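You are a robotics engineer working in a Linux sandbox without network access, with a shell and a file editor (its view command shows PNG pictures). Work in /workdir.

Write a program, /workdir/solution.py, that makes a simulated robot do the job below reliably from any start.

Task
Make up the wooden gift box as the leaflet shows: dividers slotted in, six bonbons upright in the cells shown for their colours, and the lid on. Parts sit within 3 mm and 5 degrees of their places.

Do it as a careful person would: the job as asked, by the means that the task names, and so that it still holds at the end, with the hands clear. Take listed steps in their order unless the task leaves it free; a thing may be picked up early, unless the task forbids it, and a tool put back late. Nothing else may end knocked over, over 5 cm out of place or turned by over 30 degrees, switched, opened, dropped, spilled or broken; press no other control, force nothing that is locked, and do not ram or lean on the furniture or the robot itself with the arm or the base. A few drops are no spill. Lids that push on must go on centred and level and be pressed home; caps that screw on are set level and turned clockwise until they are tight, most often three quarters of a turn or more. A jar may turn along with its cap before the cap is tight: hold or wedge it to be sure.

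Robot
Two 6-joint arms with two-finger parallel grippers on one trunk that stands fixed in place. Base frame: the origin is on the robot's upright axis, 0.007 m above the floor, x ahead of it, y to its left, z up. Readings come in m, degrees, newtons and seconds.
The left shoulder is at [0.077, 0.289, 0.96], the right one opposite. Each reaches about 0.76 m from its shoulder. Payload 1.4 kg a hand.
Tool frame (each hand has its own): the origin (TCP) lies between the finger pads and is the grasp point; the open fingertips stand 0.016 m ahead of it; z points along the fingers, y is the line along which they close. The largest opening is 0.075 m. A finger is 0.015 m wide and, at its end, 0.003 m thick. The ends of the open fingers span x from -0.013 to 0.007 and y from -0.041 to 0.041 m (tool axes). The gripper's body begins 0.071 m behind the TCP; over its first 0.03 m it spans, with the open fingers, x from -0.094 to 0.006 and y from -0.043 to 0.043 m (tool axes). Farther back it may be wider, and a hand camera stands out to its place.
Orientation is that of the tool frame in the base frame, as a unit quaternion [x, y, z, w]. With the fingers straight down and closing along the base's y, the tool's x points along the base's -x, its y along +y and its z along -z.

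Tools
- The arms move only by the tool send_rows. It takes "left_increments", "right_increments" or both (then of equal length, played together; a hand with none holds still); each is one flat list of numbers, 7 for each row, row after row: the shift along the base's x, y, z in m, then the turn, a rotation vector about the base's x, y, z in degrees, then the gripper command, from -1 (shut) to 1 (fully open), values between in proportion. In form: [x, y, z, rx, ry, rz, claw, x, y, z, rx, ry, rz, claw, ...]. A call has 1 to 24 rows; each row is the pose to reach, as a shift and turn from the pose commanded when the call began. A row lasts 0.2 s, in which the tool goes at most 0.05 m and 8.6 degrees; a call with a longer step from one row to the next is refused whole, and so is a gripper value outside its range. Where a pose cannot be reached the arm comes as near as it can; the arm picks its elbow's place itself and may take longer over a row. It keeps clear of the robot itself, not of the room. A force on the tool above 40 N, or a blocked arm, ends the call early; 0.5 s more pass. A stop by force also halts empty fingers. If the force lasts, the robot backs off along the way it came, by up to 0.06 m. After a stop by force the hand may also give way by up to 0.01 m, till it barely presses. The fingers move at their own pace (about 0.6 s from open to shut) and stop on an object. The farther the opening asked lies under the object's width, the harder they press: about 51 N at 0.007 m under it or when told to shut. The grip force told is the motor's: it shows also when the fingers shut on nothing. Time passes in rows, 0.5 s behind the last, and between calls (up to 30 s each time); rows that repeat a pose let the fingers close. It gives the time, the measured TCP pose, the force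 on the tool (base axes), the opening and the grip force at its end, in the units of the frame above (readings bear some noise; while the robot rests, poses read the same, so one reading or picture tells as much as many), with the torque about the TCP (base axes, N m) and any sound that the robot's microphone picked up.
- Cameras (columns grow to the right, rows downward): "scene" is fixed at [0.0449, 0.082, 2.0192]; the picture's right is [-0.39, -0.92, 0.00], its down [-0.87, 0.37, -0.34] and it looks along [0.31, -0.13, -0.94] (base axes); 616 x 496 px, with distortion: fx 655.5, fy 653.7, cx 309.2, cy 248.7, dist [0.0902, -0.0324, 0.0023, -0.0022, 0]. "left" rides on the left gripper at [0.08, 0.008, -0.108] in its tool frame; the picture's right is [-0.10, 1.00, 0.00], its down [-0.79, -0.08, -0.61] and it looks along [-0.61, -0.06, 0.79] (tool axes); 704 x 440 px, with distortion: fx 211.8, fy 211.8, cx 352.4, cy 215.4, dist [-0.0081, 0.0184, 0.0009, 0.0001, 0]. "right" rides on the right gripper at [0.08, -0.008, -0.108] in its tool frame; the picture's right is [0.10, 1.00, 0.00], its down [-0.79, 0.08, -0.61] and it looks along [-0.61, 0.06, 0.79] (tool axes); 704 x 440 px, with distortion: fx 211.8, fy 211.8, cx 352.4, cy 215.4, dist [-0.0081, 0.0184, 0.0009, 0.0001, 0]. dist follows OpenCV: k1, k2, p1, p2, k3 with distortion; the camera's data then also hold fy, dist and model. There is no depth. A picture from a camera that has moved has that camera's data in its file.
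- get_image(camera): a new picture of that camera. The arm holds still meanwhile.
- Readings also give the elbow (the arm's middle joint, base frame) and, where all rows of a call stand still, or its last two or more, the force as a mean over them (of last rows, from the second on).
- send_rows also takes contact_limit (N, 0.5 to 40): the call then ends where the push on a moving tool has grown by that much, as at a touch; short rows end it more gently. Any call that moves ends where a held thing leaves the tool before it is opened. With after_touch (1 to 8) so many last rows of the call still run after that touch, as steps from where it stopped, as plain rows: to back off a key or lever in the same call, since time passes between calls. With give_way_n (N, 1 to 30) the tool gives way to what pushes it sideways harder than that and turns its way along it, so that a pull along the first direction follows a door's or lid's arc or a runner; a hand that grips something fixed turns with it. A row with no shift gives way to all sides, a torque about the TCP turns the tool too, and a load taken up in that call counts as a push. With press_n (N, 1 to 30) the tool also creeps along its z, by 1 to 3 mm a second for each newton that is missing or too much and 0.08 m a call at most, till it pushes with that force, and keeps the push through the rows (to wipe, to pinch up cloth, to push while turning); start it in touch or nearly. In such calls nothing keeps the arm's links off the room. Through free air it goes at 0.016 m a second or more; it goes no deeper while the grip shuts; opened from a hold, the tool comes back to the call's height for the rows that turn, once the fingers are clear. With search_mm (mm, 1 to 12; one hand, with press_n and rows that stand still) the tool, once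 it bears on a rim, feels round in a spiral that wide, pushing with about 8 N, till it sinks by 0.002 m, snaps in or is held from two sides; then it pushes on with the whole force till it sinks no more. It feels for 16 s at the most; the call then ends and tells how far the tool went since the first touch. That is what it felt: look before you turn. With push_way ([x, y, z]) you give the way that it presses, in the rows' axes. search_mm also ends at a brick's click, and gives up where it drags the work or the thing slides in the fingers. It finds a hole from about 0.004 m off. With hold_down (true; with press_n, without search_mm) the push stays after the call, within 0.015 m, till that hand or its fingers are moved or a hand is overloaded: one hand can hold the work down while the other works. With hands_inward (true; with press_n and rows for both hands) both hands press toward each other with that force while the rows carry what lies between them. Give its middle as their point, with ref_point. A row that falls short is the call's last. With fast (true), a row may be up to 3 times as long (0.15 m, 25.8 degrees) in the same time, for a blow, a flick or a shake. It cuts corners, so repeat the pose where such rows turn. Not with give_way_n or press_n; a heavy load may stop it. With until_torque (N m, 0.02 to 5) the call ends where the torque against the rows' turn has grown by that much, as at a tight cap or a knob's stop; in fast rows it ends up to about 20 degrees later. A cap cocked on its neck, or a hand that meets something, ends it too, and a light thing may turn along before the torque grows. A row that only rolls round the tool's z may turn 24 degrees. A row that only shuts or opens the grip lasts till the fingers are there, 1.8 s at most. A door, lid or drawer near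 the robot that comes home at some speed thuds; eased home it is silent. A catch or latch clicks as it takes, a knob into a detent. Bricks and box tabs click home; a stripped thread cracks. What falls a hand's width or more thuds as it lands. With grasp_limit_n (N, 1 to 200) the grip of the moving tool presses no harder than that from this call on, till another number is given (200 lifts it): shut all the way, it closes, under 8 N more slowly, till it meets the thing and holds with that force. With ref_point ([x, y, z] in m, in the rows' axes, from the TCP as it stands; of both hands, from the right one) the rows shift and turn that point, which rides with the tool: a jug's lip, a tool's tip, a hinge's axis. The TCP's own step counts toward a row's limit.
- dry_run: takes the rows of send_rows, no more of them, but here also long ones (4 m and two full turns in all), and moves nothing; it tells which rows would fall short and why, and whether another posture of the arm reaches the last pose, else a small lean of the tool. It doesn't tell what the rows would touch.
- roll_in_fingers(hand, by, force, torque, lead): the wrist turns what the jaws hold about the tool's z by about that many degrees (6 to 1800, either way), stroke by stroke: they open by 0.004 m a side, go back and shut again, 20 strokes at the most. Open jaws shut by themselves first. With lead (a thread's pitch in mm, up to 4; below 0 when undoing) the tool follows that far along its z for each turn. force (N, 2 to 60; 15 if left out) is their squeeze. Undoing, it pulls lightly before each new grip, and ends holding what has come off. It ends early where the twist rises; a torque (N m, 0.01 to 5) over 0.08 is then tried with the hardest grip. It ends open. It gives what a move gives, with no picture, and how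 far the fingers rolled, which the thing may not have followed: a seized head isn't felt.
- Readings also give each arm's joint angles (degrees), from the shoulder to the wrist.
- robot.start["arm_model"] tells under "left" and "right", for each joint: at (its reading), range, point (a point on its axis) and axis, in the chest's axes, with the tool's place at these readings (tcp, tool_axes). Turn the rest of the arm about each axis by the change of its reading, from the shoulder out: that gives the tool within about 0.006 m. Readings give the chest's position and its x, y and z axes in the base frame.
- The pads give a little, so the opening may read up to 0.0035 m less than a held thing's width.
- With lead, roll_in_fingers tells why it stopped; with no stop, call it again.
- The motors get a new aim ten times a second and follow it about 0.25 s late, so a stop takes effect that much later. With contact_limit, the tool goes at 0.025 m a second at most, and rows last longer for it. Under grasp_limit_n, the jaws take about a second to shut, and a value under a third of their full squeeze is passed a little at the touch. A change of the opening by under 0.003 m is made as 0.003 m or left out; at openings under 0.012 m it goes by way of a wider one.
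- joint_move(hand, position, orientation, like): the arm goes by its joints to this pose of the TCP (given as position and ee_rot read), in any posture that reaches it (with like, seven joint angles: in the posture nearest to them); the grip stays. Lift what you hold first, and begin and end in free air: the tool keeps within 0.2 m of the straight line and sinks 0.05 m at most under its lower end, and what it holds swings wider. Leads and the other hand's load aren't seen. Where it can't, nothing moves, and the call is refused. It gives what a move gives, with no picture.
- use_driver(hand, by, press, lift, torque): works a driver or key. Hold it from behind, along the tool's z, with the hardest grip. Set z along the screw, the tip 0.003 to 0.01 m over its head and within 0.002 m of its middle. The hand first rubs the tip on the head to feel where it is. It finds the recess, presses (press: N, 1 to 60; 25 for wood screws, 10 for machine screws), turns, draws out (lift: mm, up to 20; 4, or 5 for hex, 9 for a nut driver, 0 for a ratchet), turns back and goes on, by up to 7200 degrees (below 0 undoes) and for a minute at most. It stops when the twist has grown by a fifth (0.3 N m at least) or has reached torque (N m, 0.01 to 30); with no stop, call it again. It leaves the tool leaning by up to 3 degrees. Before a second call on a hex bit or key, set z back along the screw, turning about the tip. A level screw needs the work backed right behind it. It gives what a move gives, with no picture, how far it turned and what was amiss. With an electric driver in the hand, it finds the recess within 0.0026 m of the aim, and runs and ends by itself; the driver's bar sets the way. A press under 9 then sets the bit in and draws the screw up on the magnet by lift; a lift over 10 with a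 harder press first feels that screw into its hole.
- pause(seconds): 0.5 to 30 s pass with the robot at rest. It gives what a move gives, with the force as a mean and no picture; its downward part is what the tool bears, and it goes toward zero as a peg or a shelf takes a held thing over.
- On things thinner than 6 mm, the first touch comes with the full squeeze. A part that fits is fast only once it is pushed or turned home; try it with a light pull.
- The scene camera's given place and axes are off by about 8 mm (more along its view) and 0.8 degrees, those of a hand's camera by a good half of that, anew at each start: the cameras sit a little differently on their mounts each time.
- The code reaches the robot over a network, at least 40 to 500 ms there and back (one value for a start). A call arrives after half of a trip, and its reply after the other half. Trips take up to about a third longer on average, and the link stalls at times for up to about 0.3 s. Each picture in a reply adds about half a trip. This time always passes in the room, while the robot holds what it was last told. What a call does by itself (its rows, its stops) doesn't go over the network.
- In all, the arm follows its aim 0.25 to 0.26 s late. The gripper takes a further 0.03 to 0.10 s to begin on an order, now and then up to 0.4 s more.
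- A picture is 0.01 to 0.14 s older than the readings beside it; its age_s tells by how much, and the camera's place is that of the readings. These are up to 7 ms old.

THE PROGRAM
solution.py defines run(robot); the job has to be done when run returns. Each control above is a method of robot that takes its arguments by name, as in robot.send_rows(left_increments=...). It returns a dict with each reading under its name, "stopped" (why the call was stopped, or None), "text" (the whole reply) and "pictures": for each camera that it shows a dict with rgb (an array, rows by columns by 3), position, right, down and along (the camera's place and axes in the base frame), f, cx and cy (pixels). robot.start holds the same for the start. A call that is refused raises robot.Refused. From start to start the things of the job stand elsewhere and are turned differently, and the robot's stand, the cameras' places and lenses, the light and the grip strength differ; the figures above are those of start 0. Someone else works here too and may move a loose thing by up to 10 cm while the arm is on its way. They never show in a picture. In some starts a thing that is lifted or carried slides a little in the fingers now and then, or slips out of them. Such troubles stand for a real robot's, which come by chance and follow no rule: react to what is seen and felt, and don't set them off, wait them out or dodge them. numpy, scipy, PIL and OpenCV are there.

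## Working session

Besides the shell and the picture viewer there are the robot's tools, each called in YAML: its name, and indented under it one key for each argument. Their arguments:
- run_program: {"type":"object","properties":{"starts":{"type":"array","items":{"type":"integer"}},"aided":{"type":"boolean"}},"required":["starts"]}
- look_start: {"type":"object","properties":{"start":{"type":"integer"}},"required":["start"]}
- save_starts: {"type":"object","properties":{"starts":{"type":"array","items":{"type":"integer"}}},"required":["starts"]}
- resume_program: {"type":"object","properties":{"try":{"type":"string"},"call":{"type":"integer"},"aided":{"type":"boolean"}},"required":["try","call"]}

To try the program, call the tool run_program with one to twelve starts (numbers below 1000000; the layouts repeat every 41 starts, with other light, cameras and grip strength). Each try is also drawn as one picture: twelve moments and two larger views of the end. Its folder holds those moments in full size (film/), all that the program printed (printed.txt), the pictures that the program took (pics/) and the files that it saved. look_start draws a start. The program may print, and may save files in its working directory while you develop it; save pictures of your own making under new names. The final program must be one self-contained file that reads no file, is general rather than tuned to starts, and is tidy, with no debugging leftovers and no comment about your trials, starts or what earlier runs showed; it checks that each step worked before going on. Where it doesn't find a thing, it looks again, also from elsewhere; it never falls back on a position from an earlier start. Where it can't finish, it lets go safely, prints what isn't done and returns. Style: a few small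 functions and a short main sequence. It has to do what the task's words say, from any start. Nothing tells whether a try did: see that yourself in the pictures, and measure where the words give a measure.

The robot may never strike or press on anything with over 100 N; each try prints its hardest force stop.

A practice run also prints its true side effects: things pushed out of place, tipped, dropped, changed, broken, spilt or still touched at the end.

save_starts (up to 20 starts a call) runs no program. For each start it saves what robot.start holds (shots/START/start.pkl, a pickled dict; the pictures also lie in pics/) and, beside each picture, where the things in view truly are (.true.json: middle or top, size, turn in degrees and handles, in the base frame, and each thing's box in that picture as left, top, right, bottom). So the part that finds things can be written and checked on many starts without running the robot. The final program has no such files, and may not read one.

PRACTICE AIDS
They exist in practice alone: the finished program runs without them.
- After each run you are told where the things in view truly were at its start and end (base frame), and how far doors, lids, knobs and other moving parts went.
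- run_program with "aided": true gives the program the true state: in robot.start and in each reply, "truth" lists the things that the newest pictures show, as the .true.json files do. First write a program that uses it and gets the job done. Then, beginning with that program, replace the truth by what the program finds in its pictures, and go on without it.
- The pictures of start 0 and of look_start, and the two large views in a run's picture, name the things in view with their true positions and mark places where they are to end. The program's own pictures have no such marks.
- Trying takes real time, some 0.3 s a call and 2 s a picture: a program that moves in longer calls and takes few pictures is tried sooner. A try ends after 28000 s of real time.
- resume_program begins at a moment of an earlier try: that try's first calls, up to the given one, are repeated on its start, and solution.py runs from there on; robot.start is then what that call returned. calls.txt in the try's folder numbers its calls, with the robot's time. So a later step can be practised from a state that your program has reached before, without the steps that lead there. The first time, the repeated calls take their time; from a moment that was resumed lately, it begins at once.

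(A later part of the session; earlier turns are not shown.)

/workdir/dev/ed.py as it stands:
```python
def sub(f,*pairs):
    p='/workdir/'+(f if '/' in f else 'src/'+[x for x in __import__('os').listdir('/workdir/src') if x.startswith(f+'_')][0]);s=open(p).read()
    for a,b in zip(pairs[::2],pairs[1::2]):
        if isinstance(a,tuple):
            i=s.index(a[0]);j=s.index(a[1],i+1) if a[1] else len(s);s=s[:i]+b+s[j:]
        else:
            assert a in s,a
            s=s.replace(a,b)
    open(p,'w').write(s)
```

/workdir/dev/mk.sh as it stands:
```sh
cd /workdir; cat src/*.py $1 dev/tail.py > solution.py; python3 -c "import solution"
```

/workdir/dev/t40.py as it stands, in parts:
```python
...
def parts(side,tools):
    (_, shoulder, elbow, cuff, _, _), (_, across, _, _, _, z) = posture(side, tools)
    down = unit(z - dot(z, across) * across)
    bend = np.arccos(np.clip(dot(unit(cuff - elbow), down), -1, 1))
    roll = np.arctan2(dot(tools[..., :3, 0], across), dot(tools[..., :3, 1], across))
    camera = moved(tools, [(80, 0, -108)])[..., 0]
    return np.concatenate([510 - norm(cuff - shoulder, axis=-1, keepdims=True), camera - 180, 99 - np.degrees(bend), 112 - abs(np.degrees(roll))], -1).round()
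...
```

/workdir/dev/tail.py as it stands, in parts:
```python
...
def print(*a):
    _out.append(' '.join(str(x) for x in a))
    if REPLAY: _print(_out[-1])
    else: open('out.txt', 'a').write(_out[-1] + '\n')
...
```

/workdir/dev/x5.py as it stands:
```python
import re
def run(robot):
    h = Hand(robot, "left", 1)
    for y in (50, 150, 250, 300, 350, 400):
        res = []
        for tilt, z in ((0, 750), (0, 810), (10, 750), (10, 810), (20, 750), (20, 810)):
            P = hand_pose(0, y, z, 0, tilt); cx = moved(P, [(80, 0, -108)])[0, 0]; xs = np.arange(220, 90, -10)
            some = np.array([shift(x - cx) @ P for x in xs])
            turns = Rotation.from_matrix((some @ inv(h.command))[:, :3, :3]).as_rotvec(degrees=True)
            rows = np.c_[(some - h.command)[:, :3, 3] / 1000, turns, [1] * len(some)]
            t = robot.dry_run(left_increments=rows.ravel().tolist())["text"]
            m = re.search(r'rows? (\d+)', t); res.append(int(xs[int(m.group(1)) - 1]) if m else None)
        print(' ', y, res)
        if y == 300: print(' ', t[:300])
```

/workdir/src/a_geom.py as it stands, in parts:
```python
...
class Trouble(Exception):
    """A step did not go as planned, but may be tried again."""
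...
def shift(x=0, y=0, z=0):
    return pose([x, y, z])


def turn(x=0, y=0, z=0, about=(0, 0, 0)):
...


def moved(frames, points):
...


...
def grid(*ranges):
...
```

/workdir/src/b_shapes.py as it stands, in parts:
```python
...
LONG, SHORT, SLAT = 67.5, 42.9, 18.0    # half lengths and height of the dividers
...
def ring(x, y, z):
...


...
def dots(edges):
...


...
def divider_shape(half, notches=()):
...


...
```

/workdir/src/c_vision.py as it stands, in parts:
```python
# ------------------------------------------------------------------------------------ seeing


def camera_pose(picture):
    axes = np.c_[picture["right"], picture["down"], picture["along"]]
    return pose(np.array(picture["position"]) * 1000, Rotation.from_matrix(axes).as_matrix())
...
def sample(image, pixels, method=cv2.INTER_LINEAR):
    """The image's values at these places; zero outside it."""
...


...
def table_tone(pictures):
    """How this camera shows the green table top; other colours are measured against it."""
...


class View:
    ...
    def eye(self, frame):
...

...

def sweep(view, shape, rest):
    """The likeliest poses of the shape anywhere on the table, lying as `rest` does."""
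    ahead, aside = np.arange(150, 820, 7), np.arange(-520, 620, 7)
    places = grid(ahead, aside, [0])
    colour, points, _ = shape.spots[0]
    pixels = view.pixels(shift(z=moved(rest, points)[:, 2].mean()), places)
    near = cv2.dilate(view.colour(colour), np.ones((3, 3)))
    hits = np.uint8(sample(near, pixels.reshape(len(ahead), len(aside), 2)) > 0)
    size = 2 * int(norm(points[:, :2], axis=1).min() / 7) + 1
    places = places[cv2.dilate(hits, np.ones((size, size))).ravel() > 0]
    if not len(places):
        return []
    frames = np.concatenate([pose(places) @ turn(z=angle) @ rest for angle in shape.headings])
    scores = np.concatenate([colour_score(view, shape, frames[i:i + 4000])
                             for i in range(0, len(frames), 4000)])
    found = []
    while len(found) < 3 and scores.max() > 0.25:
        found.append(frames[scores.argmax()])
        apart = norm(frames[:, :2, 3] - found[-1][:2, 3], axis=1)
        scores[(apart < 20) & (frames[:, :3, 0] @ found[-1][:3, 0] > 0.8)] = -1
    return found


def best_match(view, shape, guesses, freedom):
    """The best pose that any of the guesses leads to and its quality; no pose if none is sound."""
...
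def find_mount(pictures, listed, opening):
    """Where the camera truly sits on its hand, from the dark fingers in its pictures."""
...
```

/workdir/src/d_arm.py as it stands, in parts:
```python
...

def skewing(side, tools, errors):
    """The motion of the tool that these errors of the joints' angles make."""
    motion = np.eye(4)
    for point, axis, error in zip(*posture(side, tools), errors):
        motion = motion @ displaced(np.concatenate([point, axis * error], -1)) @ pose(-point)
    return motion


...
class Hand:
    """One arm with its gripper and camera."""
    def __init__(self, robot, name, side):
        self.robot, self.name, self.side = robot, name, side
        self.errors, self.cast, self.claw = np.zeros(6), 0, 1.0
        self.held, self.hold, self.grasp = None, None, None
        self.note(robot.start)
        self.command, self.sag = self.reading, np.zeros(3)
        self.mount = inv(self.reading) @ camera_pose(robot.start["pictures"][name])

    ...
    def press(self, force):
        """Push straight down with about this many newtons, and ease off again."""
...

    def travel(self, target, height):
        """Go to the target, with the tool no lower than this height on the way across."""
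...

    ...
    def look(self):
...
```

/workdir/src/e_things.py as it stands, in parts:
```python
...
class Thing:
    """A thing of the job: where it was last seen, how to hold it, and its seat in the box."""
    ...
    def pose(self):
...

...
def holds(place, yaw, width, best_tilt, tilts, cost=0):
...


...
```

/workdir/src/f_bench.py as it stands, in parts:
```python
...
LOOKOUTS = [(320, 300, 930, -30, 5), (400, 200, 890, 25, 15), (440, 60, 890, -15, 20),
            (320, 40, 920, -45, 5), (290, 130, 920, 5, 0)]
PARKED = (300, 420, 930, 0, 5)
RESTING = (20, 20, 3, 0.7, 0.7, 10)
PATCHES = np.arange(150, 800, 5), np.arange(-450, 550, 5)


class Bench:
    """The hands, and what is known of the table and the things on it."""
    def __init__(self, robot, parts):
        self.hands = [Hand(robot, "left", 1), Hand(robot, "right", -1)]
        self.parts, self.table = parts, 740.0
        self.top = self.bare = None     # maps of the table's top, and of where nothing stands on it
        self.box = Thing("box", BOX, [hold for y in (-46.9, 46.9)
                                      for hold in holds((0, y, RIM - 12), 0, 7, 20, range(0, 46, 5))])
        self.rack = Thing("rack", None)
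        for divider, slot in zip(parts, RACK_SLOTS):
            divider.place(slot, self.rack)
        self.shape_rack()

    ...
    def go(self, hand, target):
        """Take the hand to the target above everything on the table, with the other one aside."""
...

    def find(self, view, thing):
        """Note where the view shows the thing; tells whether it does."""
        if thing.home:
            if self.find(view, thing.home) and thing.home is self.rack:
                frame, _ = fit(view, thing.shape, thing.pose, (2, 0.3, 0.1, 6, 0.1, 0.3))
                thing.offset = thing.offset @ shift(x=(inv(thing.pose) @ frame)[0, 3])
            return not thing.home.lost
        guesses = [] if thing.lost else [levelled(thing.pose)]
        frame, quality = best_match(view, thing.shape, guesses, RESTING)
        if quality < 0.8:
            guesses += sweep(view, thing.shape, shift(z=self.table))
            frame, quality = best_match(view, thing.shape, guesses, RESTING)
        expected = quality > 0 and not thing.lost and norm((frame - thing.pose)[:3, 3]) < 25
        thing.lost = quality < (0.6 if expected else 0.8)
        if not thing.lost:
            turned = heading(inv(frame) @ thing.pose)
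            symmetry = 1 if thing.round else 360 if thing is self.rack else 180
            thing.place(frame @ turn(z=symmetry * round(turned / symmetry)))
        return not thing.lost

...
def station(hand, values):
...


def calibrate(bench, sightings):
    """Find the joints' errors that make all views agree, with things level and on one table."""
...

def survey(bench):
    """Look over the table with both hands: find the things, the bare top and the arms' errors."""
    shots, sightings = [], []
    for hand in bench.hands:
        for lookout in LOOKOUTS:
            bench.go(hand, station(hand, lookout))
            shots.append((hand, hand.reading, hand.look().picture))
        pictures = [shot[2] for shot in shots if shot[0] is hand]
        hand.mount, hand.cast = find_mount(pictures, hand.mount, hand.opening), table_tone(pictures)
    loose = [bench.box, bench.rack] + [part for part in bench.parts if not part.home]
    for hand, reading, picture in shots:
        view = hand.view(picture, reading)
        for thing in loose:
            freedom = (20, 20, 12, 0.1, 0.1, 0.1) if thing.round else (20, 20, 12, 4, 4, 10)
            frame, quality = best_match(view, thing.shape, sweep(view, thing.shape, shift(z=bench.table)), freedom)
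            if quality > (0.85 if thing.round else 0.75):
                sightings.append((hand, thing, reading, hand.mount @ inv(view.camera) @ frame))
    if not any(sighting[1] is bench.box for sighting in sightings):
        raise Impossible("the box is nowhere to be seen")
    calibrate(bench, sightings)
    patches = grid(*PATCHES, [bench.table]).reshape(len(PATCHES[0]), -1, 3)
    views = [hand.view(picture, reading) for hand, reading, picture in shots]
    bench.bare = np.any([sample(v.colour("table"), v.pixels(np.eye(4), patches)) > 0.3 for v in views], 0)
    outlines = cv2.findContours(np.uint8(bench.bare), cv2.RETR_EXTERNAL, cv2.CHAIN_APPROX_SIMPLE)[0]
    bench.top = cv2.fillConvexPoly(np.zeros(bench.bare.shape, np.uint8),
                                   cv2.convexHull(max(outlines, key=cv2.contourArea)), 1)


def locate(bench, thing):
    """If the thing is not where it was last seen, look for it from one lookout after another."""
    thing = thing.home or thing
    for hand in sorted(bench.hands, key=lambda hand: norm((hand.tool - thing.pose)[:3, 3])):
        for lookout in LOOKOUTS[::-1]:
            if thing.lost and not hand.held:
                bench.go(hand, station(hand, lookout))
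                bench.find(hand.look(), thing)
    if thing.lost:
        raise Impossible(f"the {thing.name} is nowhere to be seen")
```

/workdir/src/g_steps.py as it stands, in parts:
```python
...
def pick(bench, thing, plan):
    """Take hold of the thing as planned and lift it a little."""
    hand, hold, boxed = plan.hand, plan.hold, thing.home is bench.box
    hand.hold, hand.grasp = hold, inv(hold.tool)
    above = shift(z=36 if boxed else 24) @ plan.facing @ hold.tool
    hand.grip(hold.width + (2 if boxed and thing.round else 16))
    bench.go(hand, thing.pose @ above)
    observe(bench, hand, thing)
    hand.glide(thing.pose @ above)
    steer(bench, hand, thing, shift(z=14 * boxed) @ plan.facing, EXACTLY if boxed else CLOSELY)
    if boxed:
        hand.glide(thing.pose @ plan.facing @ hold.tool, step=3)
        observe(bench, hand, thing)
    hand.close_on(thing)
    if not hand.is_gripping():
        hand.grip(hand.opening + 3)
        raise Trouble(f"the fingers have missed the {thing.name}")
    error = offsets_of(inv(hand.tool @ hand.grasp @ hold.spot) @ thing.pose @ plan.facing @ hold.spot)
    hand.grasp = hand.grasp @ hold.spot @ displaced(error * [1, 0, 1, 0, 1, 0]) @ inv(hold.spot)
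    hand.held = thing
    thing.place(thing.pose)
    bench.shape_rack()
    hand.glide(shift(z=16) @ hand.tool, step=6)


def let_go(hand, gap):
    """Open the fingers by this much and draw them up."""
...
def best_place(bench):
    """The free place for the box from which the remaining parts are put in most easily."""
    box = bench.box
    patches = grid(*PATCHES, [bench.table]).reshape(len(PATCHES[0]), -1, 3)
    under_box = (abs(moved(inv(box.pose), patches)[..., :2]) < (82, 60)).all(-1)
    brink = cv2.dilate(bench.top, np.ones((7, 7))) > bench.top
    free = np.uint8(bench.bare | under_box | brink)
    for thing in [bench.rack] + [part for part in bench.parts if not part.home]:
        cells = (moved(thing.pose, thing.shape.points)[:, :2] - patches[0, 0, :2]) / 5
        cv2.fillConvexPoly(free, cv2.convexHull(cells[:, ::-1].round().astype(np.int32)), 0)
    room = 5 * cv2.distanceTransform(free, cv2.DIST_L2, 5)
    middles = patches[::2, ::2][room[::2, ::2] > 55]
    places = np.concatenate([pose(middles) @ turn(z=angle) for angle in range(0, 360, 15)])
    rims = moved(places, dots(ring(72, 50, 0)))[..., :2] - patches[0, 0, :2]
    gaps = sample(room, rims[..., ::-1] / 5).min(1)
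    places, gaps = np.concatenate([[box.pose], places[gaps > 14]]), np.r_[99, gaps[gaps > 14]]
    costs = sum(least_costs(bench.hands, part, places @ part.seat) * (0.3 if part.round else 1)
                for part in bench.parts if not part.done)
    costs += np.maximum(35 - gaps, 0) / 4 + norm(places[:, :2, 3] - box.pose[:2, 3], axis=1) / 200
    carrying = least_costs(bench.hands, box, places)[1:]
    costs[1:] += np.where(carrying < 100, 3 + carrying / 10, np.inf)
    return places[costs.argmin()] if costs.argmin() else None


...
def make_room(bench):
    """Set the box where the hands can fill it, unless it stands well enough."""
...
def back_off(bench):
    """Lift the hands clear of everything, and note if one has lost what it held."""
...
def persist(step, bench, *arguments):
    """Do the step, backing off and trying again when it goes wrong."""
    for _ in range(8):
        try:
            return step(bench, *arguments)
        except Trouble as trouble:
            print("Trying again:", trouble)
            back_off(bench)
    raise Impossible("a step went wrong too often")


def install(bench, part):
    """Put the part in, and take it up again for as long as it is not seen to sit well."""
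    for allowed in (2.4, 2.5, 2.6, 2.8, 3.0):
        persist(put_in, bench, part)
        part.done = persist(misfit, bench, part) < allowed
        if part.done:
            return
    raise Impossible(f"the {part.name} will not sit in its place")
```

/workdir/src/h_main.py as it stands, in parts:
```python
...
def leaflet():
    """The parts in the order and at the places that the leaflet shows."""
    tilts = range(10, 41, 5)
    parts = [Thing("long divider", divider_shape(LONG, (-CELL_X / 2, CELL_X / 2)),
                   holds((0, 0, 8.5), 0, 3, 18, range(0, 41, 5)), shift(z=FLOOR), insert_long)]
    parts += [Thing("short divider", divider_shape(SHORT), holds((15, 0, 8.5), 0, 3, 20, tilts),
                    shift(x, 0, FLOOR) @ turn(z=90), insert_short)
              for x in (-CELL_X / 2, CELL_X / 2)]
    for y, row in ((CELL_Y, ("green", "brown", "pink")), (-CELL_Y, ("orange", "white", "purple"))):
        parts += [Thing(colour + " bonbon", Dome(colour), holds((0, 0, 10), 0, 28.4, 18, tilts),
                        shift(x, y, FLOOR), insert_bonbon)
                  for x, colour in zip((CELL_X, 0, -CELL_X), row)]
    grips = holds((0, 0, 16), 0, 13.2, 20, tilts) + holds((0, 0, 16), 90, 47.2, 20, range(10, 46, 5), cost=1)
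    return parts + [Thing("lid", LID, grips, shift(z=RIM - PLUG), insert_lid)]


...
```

```bash
cd /workdir/dev && python3 - <<'E'
from ed import sub
sub('d', ("    camera = moved(tools, [(80", "def skewing"), '''    ahead, _, high = np.split(moved(tools, [(80, 0, -108)])[..., 0, :], 3, -1)
    off_body = np.maximum(ahead - 185, np.minimum(ahead - 140, high - 866))     # of the camera
    return np.concatenate([510 - norm(cuff - shoulder, axis=-1, keepdims=True), off_body,
                           99 - np.degrees(bend), 112 - abs(np.degrees(roll))], -1).min(-1)


''')
sub('c', ("def sweep(", "    if not len(places):"), '''def patches(height):
    """The middles of the squares in which the table is mapped."""
    return grid(np.arange(150, 800, PATCH), np.arange(-450, 550, PATCH), [height]).reshape(650 // PATCH, -1, 3)


def sweep(view, shape, height, area):
    """The likeliest poses of the shape anywhere in this area of the table."""
    colour, points, _ = shape.spots[0]
    pixels = view.pixels(shift(z=points[:, 2].mean()), patches(height))
    hits = np.uint8(sample(cv2.dilate(view.colour(colour), np.ones((3, 3))), pixels) > 0)
    size = 2 * int(norm(points[:, :2], axis=1).min() / PATCH) + 1
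    places = patches(height)[cv2.dilate(hits, np.ones((size, size))) & area > 0]
''', " @ turn(z=angle) @ rest for", " @ turn(z=angle) for",
"------ seeing\n\n", "------ seeing\n\nPATCH = 5\n\n")
sub('f', "PATCHES = np.arange(150, 800, 5), np.arange(-450, 550, 5)\n", "",
"sweep(view, thing.shape, shift(z=self.table))", "sweep(view, thing.shape, self.table, self.top)",
("def survey(", "def locate("), '''def map_table(bench, views):
    """Note where the views show the table's top to be bare, and how far it extends."""
    bench.bare = np.any([sample(view.colour("table"), view.pixels(np.eye(4), patches(bench.table))) > 0.3
                         for view in views], 0)
    outlines, _ = cv2.findContours(np.uint8(bench.bare), cv2.RETR_EXTERNAL, cv2.CHAIN_APPROX_SIMPLE)
    bench.top = cv2.fillConvexPoly(np.zeros(bench.bare.shape, np.uint8),
                                   cv2.convexHull(max(outlines, key=cv2.contourArea)), 1)


def survey(bench):
    """Look over the table with both hands: find the things, the bare top and the arms' errors."""
    shots, sightings = [], []
    for hand in bench.hands:
        for lookout in LOOKOUTS:
            bench.go(hand, station(hand, lookout))
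            shots.append((hand, hand.look().picture, hand.reading))
        pictures = [picture for owner, picture, _ in shots if owner is hand]
        hand.mount, hand.cast = find_mount(pictures, hand.mount, hand.opening), table_tone(pictures)
    map_table(bench, [Hand.view(*shot) for shot in shots])
    for hand, picture, reading in shots:
        view = hand.view(picture, reading)
        for thing in [bench.box, bench.rack] + [part for part in bench.parts if not part.home]:
            freedom = (20, 20, 12, 0.1, 0.1, 0.1) if thing.round else (20, 20, 12, 4, 4, 10)
            guesses = sweep(view, thing.shape, bench.table, bench.top)
            frame, quality = best_match(view, thing.shape, guesses, freedom)
            if quality > (0.85 if thing.round else 0.75):
                sightings.append((hand, thing, reading, hand.mount @ inv(view.camera) @ frame))
    if not any(sighting[1] is bench.box for sighting in sightings):
        raise Trouble("the box is nowhere to be seen")
    calibrate(bench, sightings)
    map_table(bench, [Hand.view(*shot) for shot in shots])


''')
sub('g', ("    box = bench.box\n    patches =", "    places, gaps = np.concatenate"), '''    box, spots = bench.box, patches(bench.table)

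    def cells(frames, points):
        return (moved(frames, points) - spots[0, 0])[..., 1::-1] / PATCH

    under_box = (abs(moved(inv(box.pose), spots)[..., :2]) < (82, 60)).all(-1)
    bench.bare |= under_box & (bench.top > 0)
    free = np.uint8(bench.bare | (cv2.dilate(bench.top, np.ones((5, 5))) > bench.top))
    for thing in [bench.rack] + [part for part in bench.parts if not part.home]:
        cv2.fillConvexPoly(free, cv2.convexHull(np.int32(cells(thing.pose, thing.shape.points).round())), 0)
    room = PATCH * cv2.distanceTransform(free, cv2.DIST_L2, 5)
    middles = spots[::2, ::2][room[::2, ::2] > 55]
    places = np.concatenate([pose(middles) @ turn(z=angle) for angle in range(0, 360, 15)])
    gaps = sample(room, cells(places, dots(ring(72, 50, 0)))).min(1)
''')
sub('h', "3, 18, range(0, 41, 5))", "3, 18, range(-10, 41, 5))",
'''    parts += [Thing("short divider", divider_shape(SHORT), holds((15, 0, 8.5), 0, 3, 20, tilts),
                    shift(x''', '''    grips = [hold for tilt in range(0, 41, 5) for hold in holds((11 + tilt / 7, 0, 8.5), 0, 3, 20, [tilt])]
    parts += [Thing("short divider", divider_shape(SHORT), grips, shift(x''',
("def run(", None), '''def run(robot):
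    bench = Bench(robot, leaflet())
    try:
        persist(survey, bench)
        make_room(bench)
        for part in bench.parts:
            install(bench, part)
    except Impossible as reason:
        print(f"Stopping, as {reason}. Not in place:", ", ".join(p.name for p in bench.parts if not p.done))
    stand_clear(bench)
''')
sub('g', "        except Trouble as trouble:", "        except (Trouble, bench.robot.Refused) as trouble:", '''will not sit in its place")
''', '''will not sit in its place")


def stand_clear(bench):
    """Set down what a hand may still hold where it came from, and take both hands away."""
    back_off(bench)
    for hand in bench.hands:
        with suppress(Trouble, bench.robot.Refused):
            if hand.held:
                bench.go(hand, shift(z=10) @ hand.taken_at)
                hand.press(5)
                let_go(hand, 10)
            hand.travel(station(hand, PARKED), bench.table + 110)

''', "    hand.held = thing\n", "    hand.held, hand.taken_at = thing, hand.tool\n")
sub('d', "self.held, self.hold, self.grasp = None, None, None", "self.held, self.hold, self.grasp, self.taken_at = None, None, np.eye(4), None")
sub('f', "self.parts, self.table = parts, 740.0", "self.robot, self.parts, self.table = robot, parts, 740.0")
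E
cd ..; sh dev/mk.sh; cat > dev/b <<'E'
#!/bin/sh
# brief report of a batch
for d in /workdir/runs/$1_start*; do r=${d##*/}; echo "== $r $(tail -1 $d/out.txt)"; /workdir/dev/o $r | grep -v '^ #[0-9]* [^T]\|PICK\|SQUARED\|^END\|the force on the tool' | sed 's/"[a-z]* joints allow[^"]*"//; s/ bonbon//; s/ divider//; s/Trying again: the/!/; s/ SEAT #//; s/\[array.*missing/missing/; s/ 0.0 0.0 / /g' | cut -c1-110 | tr '\n' ';'; echo; done
E
chmod +x dev/b
```

```text
(no output)
```

run_program:
  starts: [16,7,25,3,11,36]
  aided: true

```text
start 16: the program ran to its end; ended at 240 s after 94 calls; force stops 0; side effects: none; picture: runs/019_start16/film.png
truly, at the start (base frame, m): wooden gift box middle [0.322, 0.149, 0.75], turned -138.0 degrees; long divider middle [0.228, 0.348, 0.751], turned 16.0 degrees; short divider middle [0.239, 0.31, 0.751], turned 16.0 degrees; short divider middle [0.25, 0.271, 0.751], turned 16.0 degrees; brown bonbon middle [0.311, -0.007, 0.746], turned 98.0 degrees; purple bonbon middle [0.368, 0.0, 0.746], turned 98.0 degrees; green bonbon middle [0.376, -0.057, 0.746], turned 98.0 degrees; orange bonbon middle [0.426, 0.008, 0.746], turned 98.0 degrees; pink bonbon middle [0.433, -0.05, 0.746], turned 98.0 degrees; white bonbon middle [0.491, -0.042, 0.746], turned 98.0 degrees; gift box lid middle [0.485, 0.334, 0.744], turned -104.0 degrees; slat rack middle [0.239, 0.31, 0.739], turned -74.0 degrees; yellow bonbon middle [0.318, -0.065, 0.746], turned 98.0 degrees; blue bonbon middle [0.483, 0.016, 0.746], turned 98.0 degrees; bonbon dish middle [0.401, -0.025, 0.734], turned -82.0 degrees; gift box leaflet middle [0.704, 0.177, 0.863], turned -86.0 degrees
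truly, at the end (base frame, m): wooden gift box middle [0.322, 0.149, 0.75], turned -138.0 degrees; long divider middle [0.228, 0.348, 0.751], turned 16.0 degrees; short divider middle [0.239, 0.31, 0.751], turned 16.0 degrees; short divider middle [0.25, 0.271, 0.751], turned 16.0 degrees; brown bonbon middle [0.311, -0.007, 0.746], turned 98.0 degrees; purple bonbon middle [0.368, 0.0, 0.746], turned 98.0 degrees; green bonbon middle [0.376, -0.057, 0.746], turned 98.0 degrees; orange bonbon middle [0.426, 0.008, 0.746], turned 98.0 degrees; pink bonbon middle [0.433, -0.05, 0.746], turned 98.0 degrees; white bonbon middle [0.491, -0.042, 0.746], turned 98.0 degrees; gift box lid middle [0.485, 0.334, 0.744], turned -104.0 degrees; slat rack middle [0.239, 0.31, 0.739], turned -74.0 degrees; yellow bonbon middle [0.318, -0.065, 0.746], turned 98.0 degrees; price rail middle [0.52, 0.728, 0.756], turned 5.0 degrees
n bonbon, brown bonbon, pink bonbon, orange bonbon, white bonbon, purple bonbon, lid
END calls 94 pics 33 t 240.2 cpu 20

start 7: the program ran to its end; ended at 168 s after 71 calls; force stops 0; side effects: none; picture: runs/019_start7/film.png
truly, at the start (base frame, m): wooden gift box middle [0.538, 0.07, 0.761], turned -147.0 degrees; long divider middle [0.348, 0.242, 0.762], turned 28.0 degrees; short divider middle [0.367, 0.206, 0.762], turned 28.0 degrees; short divider middle [0.386, 0.171, 0.762], turned 28.0 degrees; brown bonbon middle [0.328, -0.072, 0.758], turned 83.0 degrees; purple bonbon middle [0.386, -0.079, 0.758], turned 83.0 degrees; green bonbon middle [0.379, -0.136, 0.758], turned 83.0 degrees; orange bonbon middle [0.444, -0.086, 0.758], turned 83.0 degrees; pink bonbon middle [0.436, -0.144, 0.758], turned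 83.0 degrees; white bonbon middle [0.494, -0.151, 0.758], turned 83.0 degrees; gift box lid middle [0.575, 0.323, 0.755], turned 81.0 degrees; yellow bonbon middle [0.321, -0.129, 0.758], turned 83.0 degrees; slat rack middle [0.367, 0.206, 0.75], turned -62.0 degrees; bonbon dish middle [0.411, -0.111, 0.745], turned -97.0 degrees; blue bonbon middle [0.501, -0.094, 0.758], turned 83.0 degrees
truly, at the end (base frame, m): wooden gift box middle [0.535, 0.066, 0.761], turned -148.0 degrees; long divider middle [0.535, 0.066, 0.755], turned 32.0 degrees; short divider middle [0.368, 0.205, 0.762], turned 28.0 degrees; short divider middle [0.386, 0.17, 0.762], turned 28.0 degrees; brown bonbon middle [0.328, -0.072, 0.758], turned 83.0 degrees; purple bonbon middle [0.386, -0.079, 0.758], turned 83.0 degrees; green bonbon middle [0.379, -0.136, 0.758], turned 83.0 degrees; orange bonbon middle [0.444, -0.086, 0.758], turned 83.0 degrees; pink bonbon middle [0.436, -0.144, 0.758], turned 83.0 degrees; white bonbon middle [0.494, -0.151, 0.758], turned 83.0 degrees; gift box lid middle [0.575, 0.323, 0.755], turned 81.0 degrees; slat rack middle [0.367, 0.205, 0.75], turned -62.0 degrees; yellow bonbon middle [0.321, -0.129, 0.758], turned 83.0 degrees; bonbon dish middle [0.411, -0.111, 0.745], turned -97.0 degrees; blue bonbon middle [0.501, -0.094, 0.758], turned 83.0 degrees
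n bonbon, brown bonbon, pink bonbon, orange bonbon, white bonbon, purple bonbon, lid
END calls 71 pics 29 t 167.7 cpu 16

start 25: the program ran to its end; ended at 763 s after 368 calls; force stops 0; side effects: none; picture: runs/019_start25/film.png
truly, at the start (base frame, m): wooden gift box middle [0.558, 0.009, 0.763], turned -7.0 degrees; long divider middle [0.34, 0.176, 0.764], turned -19.0 degrees; short divider middle [0.327, 0.138, 0.764], turned -19.0 degrees; short divider middle [0.314, 0.1, 0.764], turned -19.0 degrees; brown bonbon middle [0.418, -0.139, 0.759], turned 84.0 degrees; purple bonbon middle [0.476, -0.145, 0.759], turned 84.0 degrees; green bonbon middle [0.47, -0.202, 0.759], turned 84.0 degrees; orange bonbon middle [0.534, -0.15, 0.759], turned 84.0 degrees; pink bonbon middle [0.528, -0.208, 0.759], turned 84.0 degrees; white bonbon middle [0.586, -0.214, 0.759], turned 84.0 degrees; gift box lid middle [0.567, 0.193, 0.757], turned -91.0 degrees; slat rack middle [0.327, 0.138, 0.752], turned -109.0 degrees; yellow bonbon middle [0.412, -0.197, 0.759], turned 84.0 degrees; bonbon dish middle [0.502, -0.176, 0.747], turned -96.0 degrees
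truly, at the end (base frame, m): wooden gift box middle [0.482, 0.005, 0.763], turned -58.0 degrees; gift box lid middle [0.482, 0.004, 0.791], turned -58.0 degrees; yellow bonbon middle [0.412, -0.197, 0.759], turned 84.0 degrees; slat rack middle [0.329, 0.14, 0.752], turned -110.0 degrees; bonbon dish middle [0.502, -0.176, 0.747], turned -96.0 degrees; price rail middle [0.657, 0.571, 0.769], turned 1.0 degrees; blue bonbon middle [0.591, -0.156, 0.759], turned 84.0 degrees; cross brace middle [0.656, 0.617, 0.775], turned 1.0 degrees
where it was
Trying again: the hand does not come into line with the purple bonbon
END calls 368 pics 131 t 763.4 cpu 25

start 3: the program ran to its end; ended at 247 s after 107 calls; force stops 0; side effects: gift box on the floor; picture: runs/019_start3/film.png
truly, at the start (base frame, m): wooden gift box middle [0.642, 0.003, 0.764], turned -56.0 degrees; long divider middle [0.464, 0.208, 0.765], turned -11.0 degrees; short divider middle [0.456, 0.169, 0.765], turned -11.0 degrees; short divider middle [0.448, 0.13, 0.765], turned -11.0 degrees; brown bonbon middle [0.438, -0.152, 0.761], turned 70.0 degrees; purple bonbon middle [0.493, -0.172, 0.761], turned 70.0 degrees; green bonbon middle [0.473, -0.226, 0.761], turned 70.0 degrees; orange bonbon middle [0.547, -0.191, 0.761], turned 70.0 degrees; pink bonbon middle [0.528, -0.246, 0.761], turned 70.0 degrees; white bonbon middle [0.582, -0.266, 0.761], turned 70.0 degrees; gift box lid middle [0.686, 0.236, 0.759], turned -90.0 degrees; yellow bonbon middle [0.419, -0.207, 0.761], turned 70.0 degrees; slat rack middle [0.456, 0.169, 0.753], turned -101.0 degrees; bonbon dish middle [0.51, -0.209, 0.748], turned -110.0 degrees
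truly, at the end (base frame, m): wooden gift box middle [0.213, 0.411, 0.024], turned 145.0 degrees; long divider middle [0.464, 0.209, 0.774], turned -11.0 degrees; short divider middle [0.461, 0.244, 0.765], turned -12.0 degrees; short divider middle [0.447, 0.213, 0.764], turned -12.0 degrees; brown bonbon middle [0.438, -0.152, 0.761], turned 70.0 degrees; purple bonbon middle [0.493, -0.172, 0.761], turned 70.0 degrees; green bonbon middle [0.473, -0.226, 0.761], turned 70.0 degrees; orange bonbon middle [0.547, -0.191, 0.761], turned 70.0 degrees; pink bonbon middle [0.528, -0.246, 0.761], turned 70.0 degrees; white bonbon middle [0.582, -0.266, 0.761], turned 70.0 degrees; gift box lid middle [0.686, 0.236, 0.759], turned -90.0 degrees; yellow bonbon middle [0.419, -0.207, 0.761], turned 70.0 degrees; slat rack middle [0.46, 0.244, 0.753], turned -102.0 degrees; bonbon dish middle [0.51, -0.209, 0.748], turned -110.0 degrees; blue bonbon middle [0.602, -0.211, 0.761], turned 70.0 degrees
 bonbon, brown bonbon, pink bonbon, orange bonbon, white bonbon, purple bonbon, lid
END calls 107 pics 34 t 246.7 cpu 17

start 11: the program ran to its end; ended at 125 s after 53 calls; force stops 0; side effects: none; picture: runs/019_start11/film.png
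truly, at the start (base frame, m): wooden gift box middle [0.669, -0.022, 0.752], turned 8.0 degrees; long divider middle [0.547, 0.15, 0.753], turned -28.0 degrees; short divider middle [0.528, 0.115, 0.753], turned -28.0 degrees; short divider middle [0.51, 0.079, 0.753], turned -28.0 degrees; brown bonbon middle [0.403, -0.236, 0.749], turned 96.0 degrees; purple bonbon middle [0.461, -0.23, 0.749], turned 96.0 degrees; green bonbon middle [0.467, -0.288, 0.749], turned 96.0 degrees; orange bonbon middle [0.519, -0.224, 0.749], turned 96.0 degrees; pink bonbon middle [0.525, -0.281, 0.749], turned 96.0 degrees; white bonbon middle [0.583, -0.275, 0.749], turned 96.0 degrees; gift box lid middle [0.493, -0.068, 0.746], turned -102.0 degrees; yellow bonbon middle [0.41, -0.294, 0.749], turned 96.0 degrees; bonbon dish middle [0.493, -0.256, 0.736], turned -84.0 degrees; blue bonbon middle [0.576, -0.217, 0.749], turned 96.0 degrees; slat rack middle [0.528, 0.115, 0.741], turned -118.0 degrees
truly, at the end (base frame, m): wooden gift box middle [0.642, -0.122, 0.752], turned 1.0 degrees; long divider middle [0.547, 0.15, 0.753], turned -28.0 degrees; short divider middle [0.528, 0.115, 0.753], turned -28.0 degrees; short divider middle [0.51, 0.079, 0.753], turned -28.0 degrees; brown bonbon middle [0.403, -0.236, 0.749], turned 96.0 degrees; purple bonbon middle [0.461, -0.23, 0.749], turned 96.0 degrees; green bonbon middle [0.467, -0.288, 0.749], turned 96.0 degrees; orange bonbon middle [0.519, -0.224, 0.749], turned 96.0 degrees; pink bonbon middle [0.525, -0.281, 0.749], turned 96.0 degrees; white bonbon middle [0.583, -0.275, 0.749], turned 96.0 degrees; gift box lid middle [0.493, -0.068, 0.746], turned -102.0 degrees; yellow bonbon middle [0.41, -0.294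, 0.749], turned 96.0 degrees; bonbon dish middle [0.493, -0.256, 0.736], turned -84.0 degrees; blue bonbon middle [0.576, -0.217, 0.749], turned 96.0 degrees; slat rack middle [0.528, 0.115, 0.741], turned -118.0 degrees
n bonbon, brown bonbon, pink bonbon, orange bonbon, white bonbon, purple bonbon, lid
END calls 53 pics 18 t 125.4 cpu 12

start 36: the program ran to its end; ended at 639 s after 265 calls; force stops 4, the hardest at 44 N; side effects: none; picture: runs/019_start36/film.png
truly, at the start (base frame, m): wooden gift box middle [0.414, 0.019, 0.768], turned -95.0 degrees; long divider middle [0.494, 0.287, 0.769], turned 29.0 degrees; short divider middle [0.514, 0.252, 0.769], turned 29.0 degrees; short divider middle [0.533, 0.218, 0.769], turned 29.0 degrees; brown bonbon middle [0.493, -0.136, 0.764], turned 96.0 degrees; purple bonbon middle [0.551, -0.13, 0.764], turned 96.0 degrees; green bonbon middle [0.556, -0.188, 0.764], turned 96.0 degrees; orange bonbon middle [0.608, -0.125, 0.764], turned 96.0 degrees; pink bonbon middle [0.614, -0.182, 0.764], turned 96.0 degrees; white bonbon middle [0.672, -0.177, 0.764], turned 96.0 degrees; gift box lid middle [0.597, 0.019, 0.762], turned -99.0 degrees; slat rack middle [0.514, 0.252, 0.757], turned -61.0 degrees; yellow bonbon middle [0.498, -0.193, 0.764], turned 96.0 degrees; bonbon dish middle [0.582, -0.156, 0.752], turned -84.0 degrees
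truly, at the end (base frame, m): wooden gift box middle [0.448, 0.117, 0.768], turned 13.0 degrees; long divider middle [0.448, 0.117, 0.762], turned 13.0 degrees; short divider middle [0.469, 0.122, 0.762], turned 103.0 degrees; short divider middle [0.426, 0.112, 0.762], turned 104.0 degrees; brown bonbon middle [0.454, 0.097, 0.765], turned -68.0 degrees; purple bonbon middle [0.551, -0.13, 0.764], turned 96.0 degrees; green bonbon middle [0.41, 0.085, 0.765], turned -67.0 degrees; orange bonbon middle [0.608, -0.125, 0.764], turned 96.0 degrees; pink bonbon middle [0.495, 0.108, 0.765], turned 118.0 degrees; white bonbon middle [0.672, -0.177, 0.764], turned 96.0 degrees; gift box lid middle [0.597, 0.019, 0.762], turned -99.0 degrees; slat rack middle [0.514, 0.253, 0.757], turned -61.0 degrees; yellow bonbon middle [0.498, -0.193, 0.764], turned 96.0 degrees; price rail middle [0.683, 0.609, 0.774], turned 4.0 degrees
o often. Not in place: pink bonbon, orange bonbon, white bonbon, purple bonbon, lid
END calls 265 pics 87 t 638.9 cpu 17
```

```bash
cd /workdir; dev/b 019
```

```text
== 019_start11 END calls 53 pics 18 t 125.4 cpu 12
 SURVEY #22 table 723.2 missing []; PLACE [669.2 -39.1 724.5 6.8] -> [650.0 -160.0 723.2 135.0]; PLACE [651.6 -159.1 727.2 0.2 -0.2 -44.7] -> [640.0 -140.0 723.2 0.0];Stopping, as no hand can take the long to its place.0 Not in place: long divider, short divider, short divider; BACK #50;
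== 019_start16 END calls 94 pics 33 t 240.2 cpu 20
 SURVEY #21 table 721.3 missing []; PLACE [307.2 149.8 722.0 42.5] -> None;! long is not where it was; BACK #28;! long is not where it was; BACK #37;! long is not where it was; BACK #46;! long is not where it was; BACK #55;! long is not where it was; BACK #64;! long is not where it was; BACK #73;! long is not where it was; BACK #82;! long is not where it was; BACK #91;Stopping, as a step went wrong too often.0 Not in place: long, short divider, short divider, green, brown bonb; BACK #92;
== 019_start25 END calls 368 pics 131 t 763.4 cpu 25
 SURVEY #22 table 740.2 missing []; PLACE [552.5 1.8 739.2 -7.1] -> [480.0 0.0 740.2 -60.0];! long is caught; BACK #66;! box is not where it was; BACK #88;123 long 0.1 [-0.2 -0.4 -0.6 -0.1 0.2 -0.0] T[0.0 0.0 0.] 0 0.95;149 short 0.5 [17.2 -1.1 -12.6 -0.0 -0.6 0.2] T[0.3 0.3 0.0] 0 0.93;175 short 0.2 [-0.1 0.0 -0.3 0.0 0.1 -0.3] T[-0.4 0.2 0.0] 0 1.00;200 green 1.6 [1.5 0.7] T[1.3 1.3 -0.5] 0 0.77; #227 TEXT ["right hand out of reach, approached as far as the arm can: row 4 (row 4: the arm can't take that ;228 brown 1.6 [-0.8 1.3] T[-0.8 0.6 -0.5] 0 0.69;253 pink 1.6 [0.9 -1.3] T[0.2 -0.9 -0.5] 0 0.96;282 orange 1.7 [1.2 1.2] T[0.4 1.6 -0.5] 0 0.65;306 white 1.3 [1.1 -0.7] T[0.8 -0.6 -0.5] 0 0.88;! hand does not come into line with the purple; BACK #313;343 purple 2.2 [3.1 -4.6] T[1.5 -0.6 -0.5] 0 0.65;366 lid 0.4 [0.4 -0.0 0.4 -0.3 -0.2 0.2] T[0.8 -0.5 0.5] 0 0.92; BACK #366;
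== 019_start3 END calls 107 pics 34 t 246.7 cpu 17
 SURVEY #22 table 747.4 missing []; PLACE [629.3 -8.2 748.5 121.9] -> [460.0 0.0 747.4 30.0];! long is caught; BACK #64;! rack is not where it was; BACK #69; #72 TEXT [, 'heard: thud'];! box is not where it was; BACK #85;Stopping, as the box is nowhere to be seen.0 Not in place: long, short divider, short divider, green, brown bo; BACK #98;
== 019_start36 END calls 265 pics 87 t 638.9 cpu 17
 SURVEY #22 table 752.1 missing []; PLACE [423.1 37.9 752.8 87.7] -> None;50 long 0.2 [-0.1 -0.4 -0.4 -0.1 0.3 -0.1] T[-1.0 -0.1 0.0] 0 0.76;75 short 0.1 [13.7 -0.7 -16.8 -0.1 0.2 0.2] T[0.9 0.2 0.0] 0 0.88;99 short 0.3 [0.2 0.5 0.3 -0.1 -0.2 -0.4] T[0.4 0.9 0.0] 0 0.95;128 green 2.0 [1.7 -1.2] T[1.2 -0.2 -0.5] 0 0.92;151 brown 1.3 [1.2 0.3] T[1.5 -0.3 -0.5] 0 0.83; PLACE [420.3 44.5 754.0 1.1 0.1 88.6] -> [420.0 150.0 752.1 30.0];! pink is not where it was; BACK #174;205 pink inf [0.0 0.] T[-2.2 1.8 -0.5] 0 0.00; BACK #218; BACK #224;! pink is not where it was; BACK #228; BACK #233; BACK #239;! pink is not where it was; BACK #243;! hand does not come into line with the pink; BACK #254;! pink is not where it was; BACK #261;Stopping, as a step went wrong too often.0 Not in place: pink, orange bonbon, white bonbon, purple bonbon, lid; BACK #262;
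== 019_start7 END calls 71 pics 29 t 167.7 cpu 16
 SURVEY #22 table 731.3 missing []; PLACE [538.1 70.0 731.0 32.9] -> None;48 long inf [0.1 -1.6 0.2 -0.0 0.2 2.0] T[0.0 -0.0 0.] 0 0.42;Stopping, as the long is nowhere to be seen.0 Not in place: long divider, short divider, short divider, green,; BACK #69;
```

```bash
cd /workdir && dev/s 019_start3 50 66;dev/s 019_start25 54 66; dev/s 019_start25 80 88; dev/s 019_start25 110 121; dev/s 019_start7 36 46; dev/s 019_start36 36 46; V='(2,(182,20,522,280),3)' python3 dev/rp.py 019_start3 60 62 64; cp tmp/a.png tmp/b.png;  V='(2,(182,20,522,280),3)' python3 dev/rp.py 019_start25 66 85 88; python3 -c "
import cv2,numpy as np
cv2.imwrite('tmp/a.png',cv2.resize(np.vstack([cv2.imread('tmp/b.png'),cv2.imread('tmp/a.png')]),None,fx=.8,fy=.8,interpolation=cv2.INTER_AREA))"
```

```text
 #53 [2.7 -0.5 51.8 -1.4 0.1 -0.1] T[2.2 -0.2 52.0] 1 q 0.99 0.94 slid [0.1 0.2 -0.1] F0 w2.0
 #55 [1.1 0.6 44.8 -0.2 -5.2 -0.1] T[-0.3 1.4 43.0] 4 q 0.99 0.86 slid [0.1 2.1 -1.5] F0 w2.0
 #58 [1.1 -0.6 34.9 -0.2 -6.1 -0.6] T[0.0 0.0 32.] 3 q 0.99 0.93 slid [0.1 3.7 -2.8] F0 w2.0
 #61 [0.4 -1.2 23.8 -0.2 -7.8 -1.1] T[-0.5 -0.8 22.0] 11 q 1.00 0.98 slid [0.1 2.3 -5.5] F1 w1.9
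 #64 [-0.8 -0.0 13.4 -0.2 -2.2 -0.4] T[0.0 0.0 13.] 11 q 0.99 0.93 slid [0.2 1.1 -7.6] F21 w1.9
Trying again: the long divider is caught
 BACK #64
Trying again: the rack is not where it was
 #54 [1.7 -1.2 45.7 -0.6 -6.2 0.1] T[0.9 -0.5 42.0] 4 q 0.99 0.81 slid [-0.4 5.0 -2.0] F1 w2.0
 #56 [-0.3 1.2 41.6 -0.2 -4.2 0.4] T[-0.3 1.4 38.0] 2 q 0.99 0.82 slid [-0.4 5.0 -2.0] F-1 w2.0
 #58 [2.7 1.4 45.4 0.0 -4.5 0.3] T[2.4 2.1 42.0] 2 q 0.98 0.80 slid [-0.4 5.0 -2.0] F1 w2.0
 #60 [1.1 0.4 42.5 -0.1 -4.4 0.3] T[0.5 0.9 39.0] 2 q 0.99 0.82 slid [-0.4 5.0 -2.0] F1 w2.0
 #62 [0.2 -0.9 29.7 -0.3 -3.9 -0.4] T[0.0 0.0 26.] 2 q 0.99 0.75 slid [-0.4 5.0 -2.0] F-1 w2.0
 #64 [0.6 -0.2 23.6 -0.1 -3.5 -0.5] T[0.0 0.0 20.] 2 q 0.99 0.72 slid [-0.5 5.0 -1.3] F0 w2.0
 #66 [0.5 -0.3 4.8 -0.1 -0.5 -0.5] T[0.0 0.0 1.] 2 q 1.00 0.71 slid [-0.5 5.0 -1.3] F7 w2.0
Trying again: the long divider is caught
 BACK #66
 #80 [2.4 -1.9 43.2 0.1 -4.1 -0.2] T[1.7 -1.1 43.0] 4 q 0.99 0.81 slid [-0.3 1.2 0.5] F1 w2.0
 #82 [1.2 -0.1 44.8 -0.6 -5.5 -0.1] T[0.5 0.8 43.0] 4 q 0.99 0.69 slid [-0.3 3.1 -0.9] F0 w2.0
 #85 [1.4 0.1 34.6 -0.7 -6.6 0.3] T[0.0 0.0 31.] 4 q 0.99 0.78 slid [-0.3 5.3 -2.8] F3 w2.0
Trying again: the box is not where it was
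 BACK #88
 #111 [0.9 -1.3 44.2 0.2 -4.0 0.1] T[0.0 -0.0 44.] 4 q 0.99 0.79 slid [-0.3 1.3 0.2] F0 w2.0
 #113 [0.9 -0.7 42.3 0.1 -3.8 0.1] T[0.0 -0.0 43.] 4 q 0.99 0.79 slid [-0.3 1.3 0.2] F-1 w2.0
 #115 [0.2 0.5 29.6 0.1 -3.6 0.3] T[-0.3 1.4 30.0] 4 q 0.99 0.72 slid [-0.3 1.3 0.2] F0 w2.0
 #117 [0.8 0.1 21.9 -0.0 -3.9 -0.1] T[-0.3 1.4 22.0] 4 q 0.99 0.71 slid [-0.3 1.3 0.2] F0 w2.0
 #119 [-0.2 -0.4 -0.1 -0.2 -0.1 -0.1] T[0.0 0.0 0.] 0 q 1.00 0.77 slid [-0.3 1.3 0.2] F4 w2.0
 #37 [1.5 -0.1 44.4 0.0 -4.2 -0.1] T[-0.0 0.0 45.] 4 q 0.97 1.00 slid [-0.5 0.6 -0.1] F0 w2.0
 #40 [0.4 -0.5 30.9 0.2 -4.1 -0.1] T[0.0 0.0 31.] 4 q 0.97 0.99 slid [-0.5 0.6 -0.1] F0 w2.0
 #42 [0.6 0.4 22.6 0.5 -4.0 0.0] T[0.0 0.0 23.] 4 q 0.98 0.97 slid [-0.5 0.6 -0.1] F0 w2.0
 #44 [0.2 0.2 0.2 0.0 -0.4 -0.0] T[0.0 -0.0 0.] 0 q 0.98 0.98 slid [-0.5 0.6 -0.1] F4 w2.0
 #36 [-4.3 0.8 43.9 -0.1 0.0 -0.1] T[-4.1 0.6 44.0] 0 q 0.97 0.89 slid [0.7 0.5 -0.3] F0 w2.0
 #38 [2.4 -1.8 43.1 0.1 -3.9 -0.2] T[2.2 -1.8 43.0] 4 q 0.96 0.91 slid [0.7 0.5 -0.3] F1 w2.0
 #40 [1.1 -0.8 42.0 -0.1 -4.1 0.1] T[1.1 -0.9 42.0] 4 q 0.97 0.85 slid [0.7 0.5 -0.3] F0 w2.0
 #42 [0.1 0.1 32.9 -0.3 -4.0 0.1] T[-1.1 0.9 33.0] 4 q 0.97 0.89 slid [0.7 0.5 -0.3] F0 w2.0
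 #44 [0.6 0.1 25.5 -0.4 -4.0 -0.1] T[0.0 0.0 25.] 4 q 0.97 0.89 slid [0.7 0.5 -0.3] F0 w2.0
 #46 [-0.1 -0.4 -0.1 0.0 -0.3 -0.2] T[-1.0 -0.1 0.0] 0 q 0.97 0.95 slid [0.7 0.5 -0.3] F4 w2.0
```

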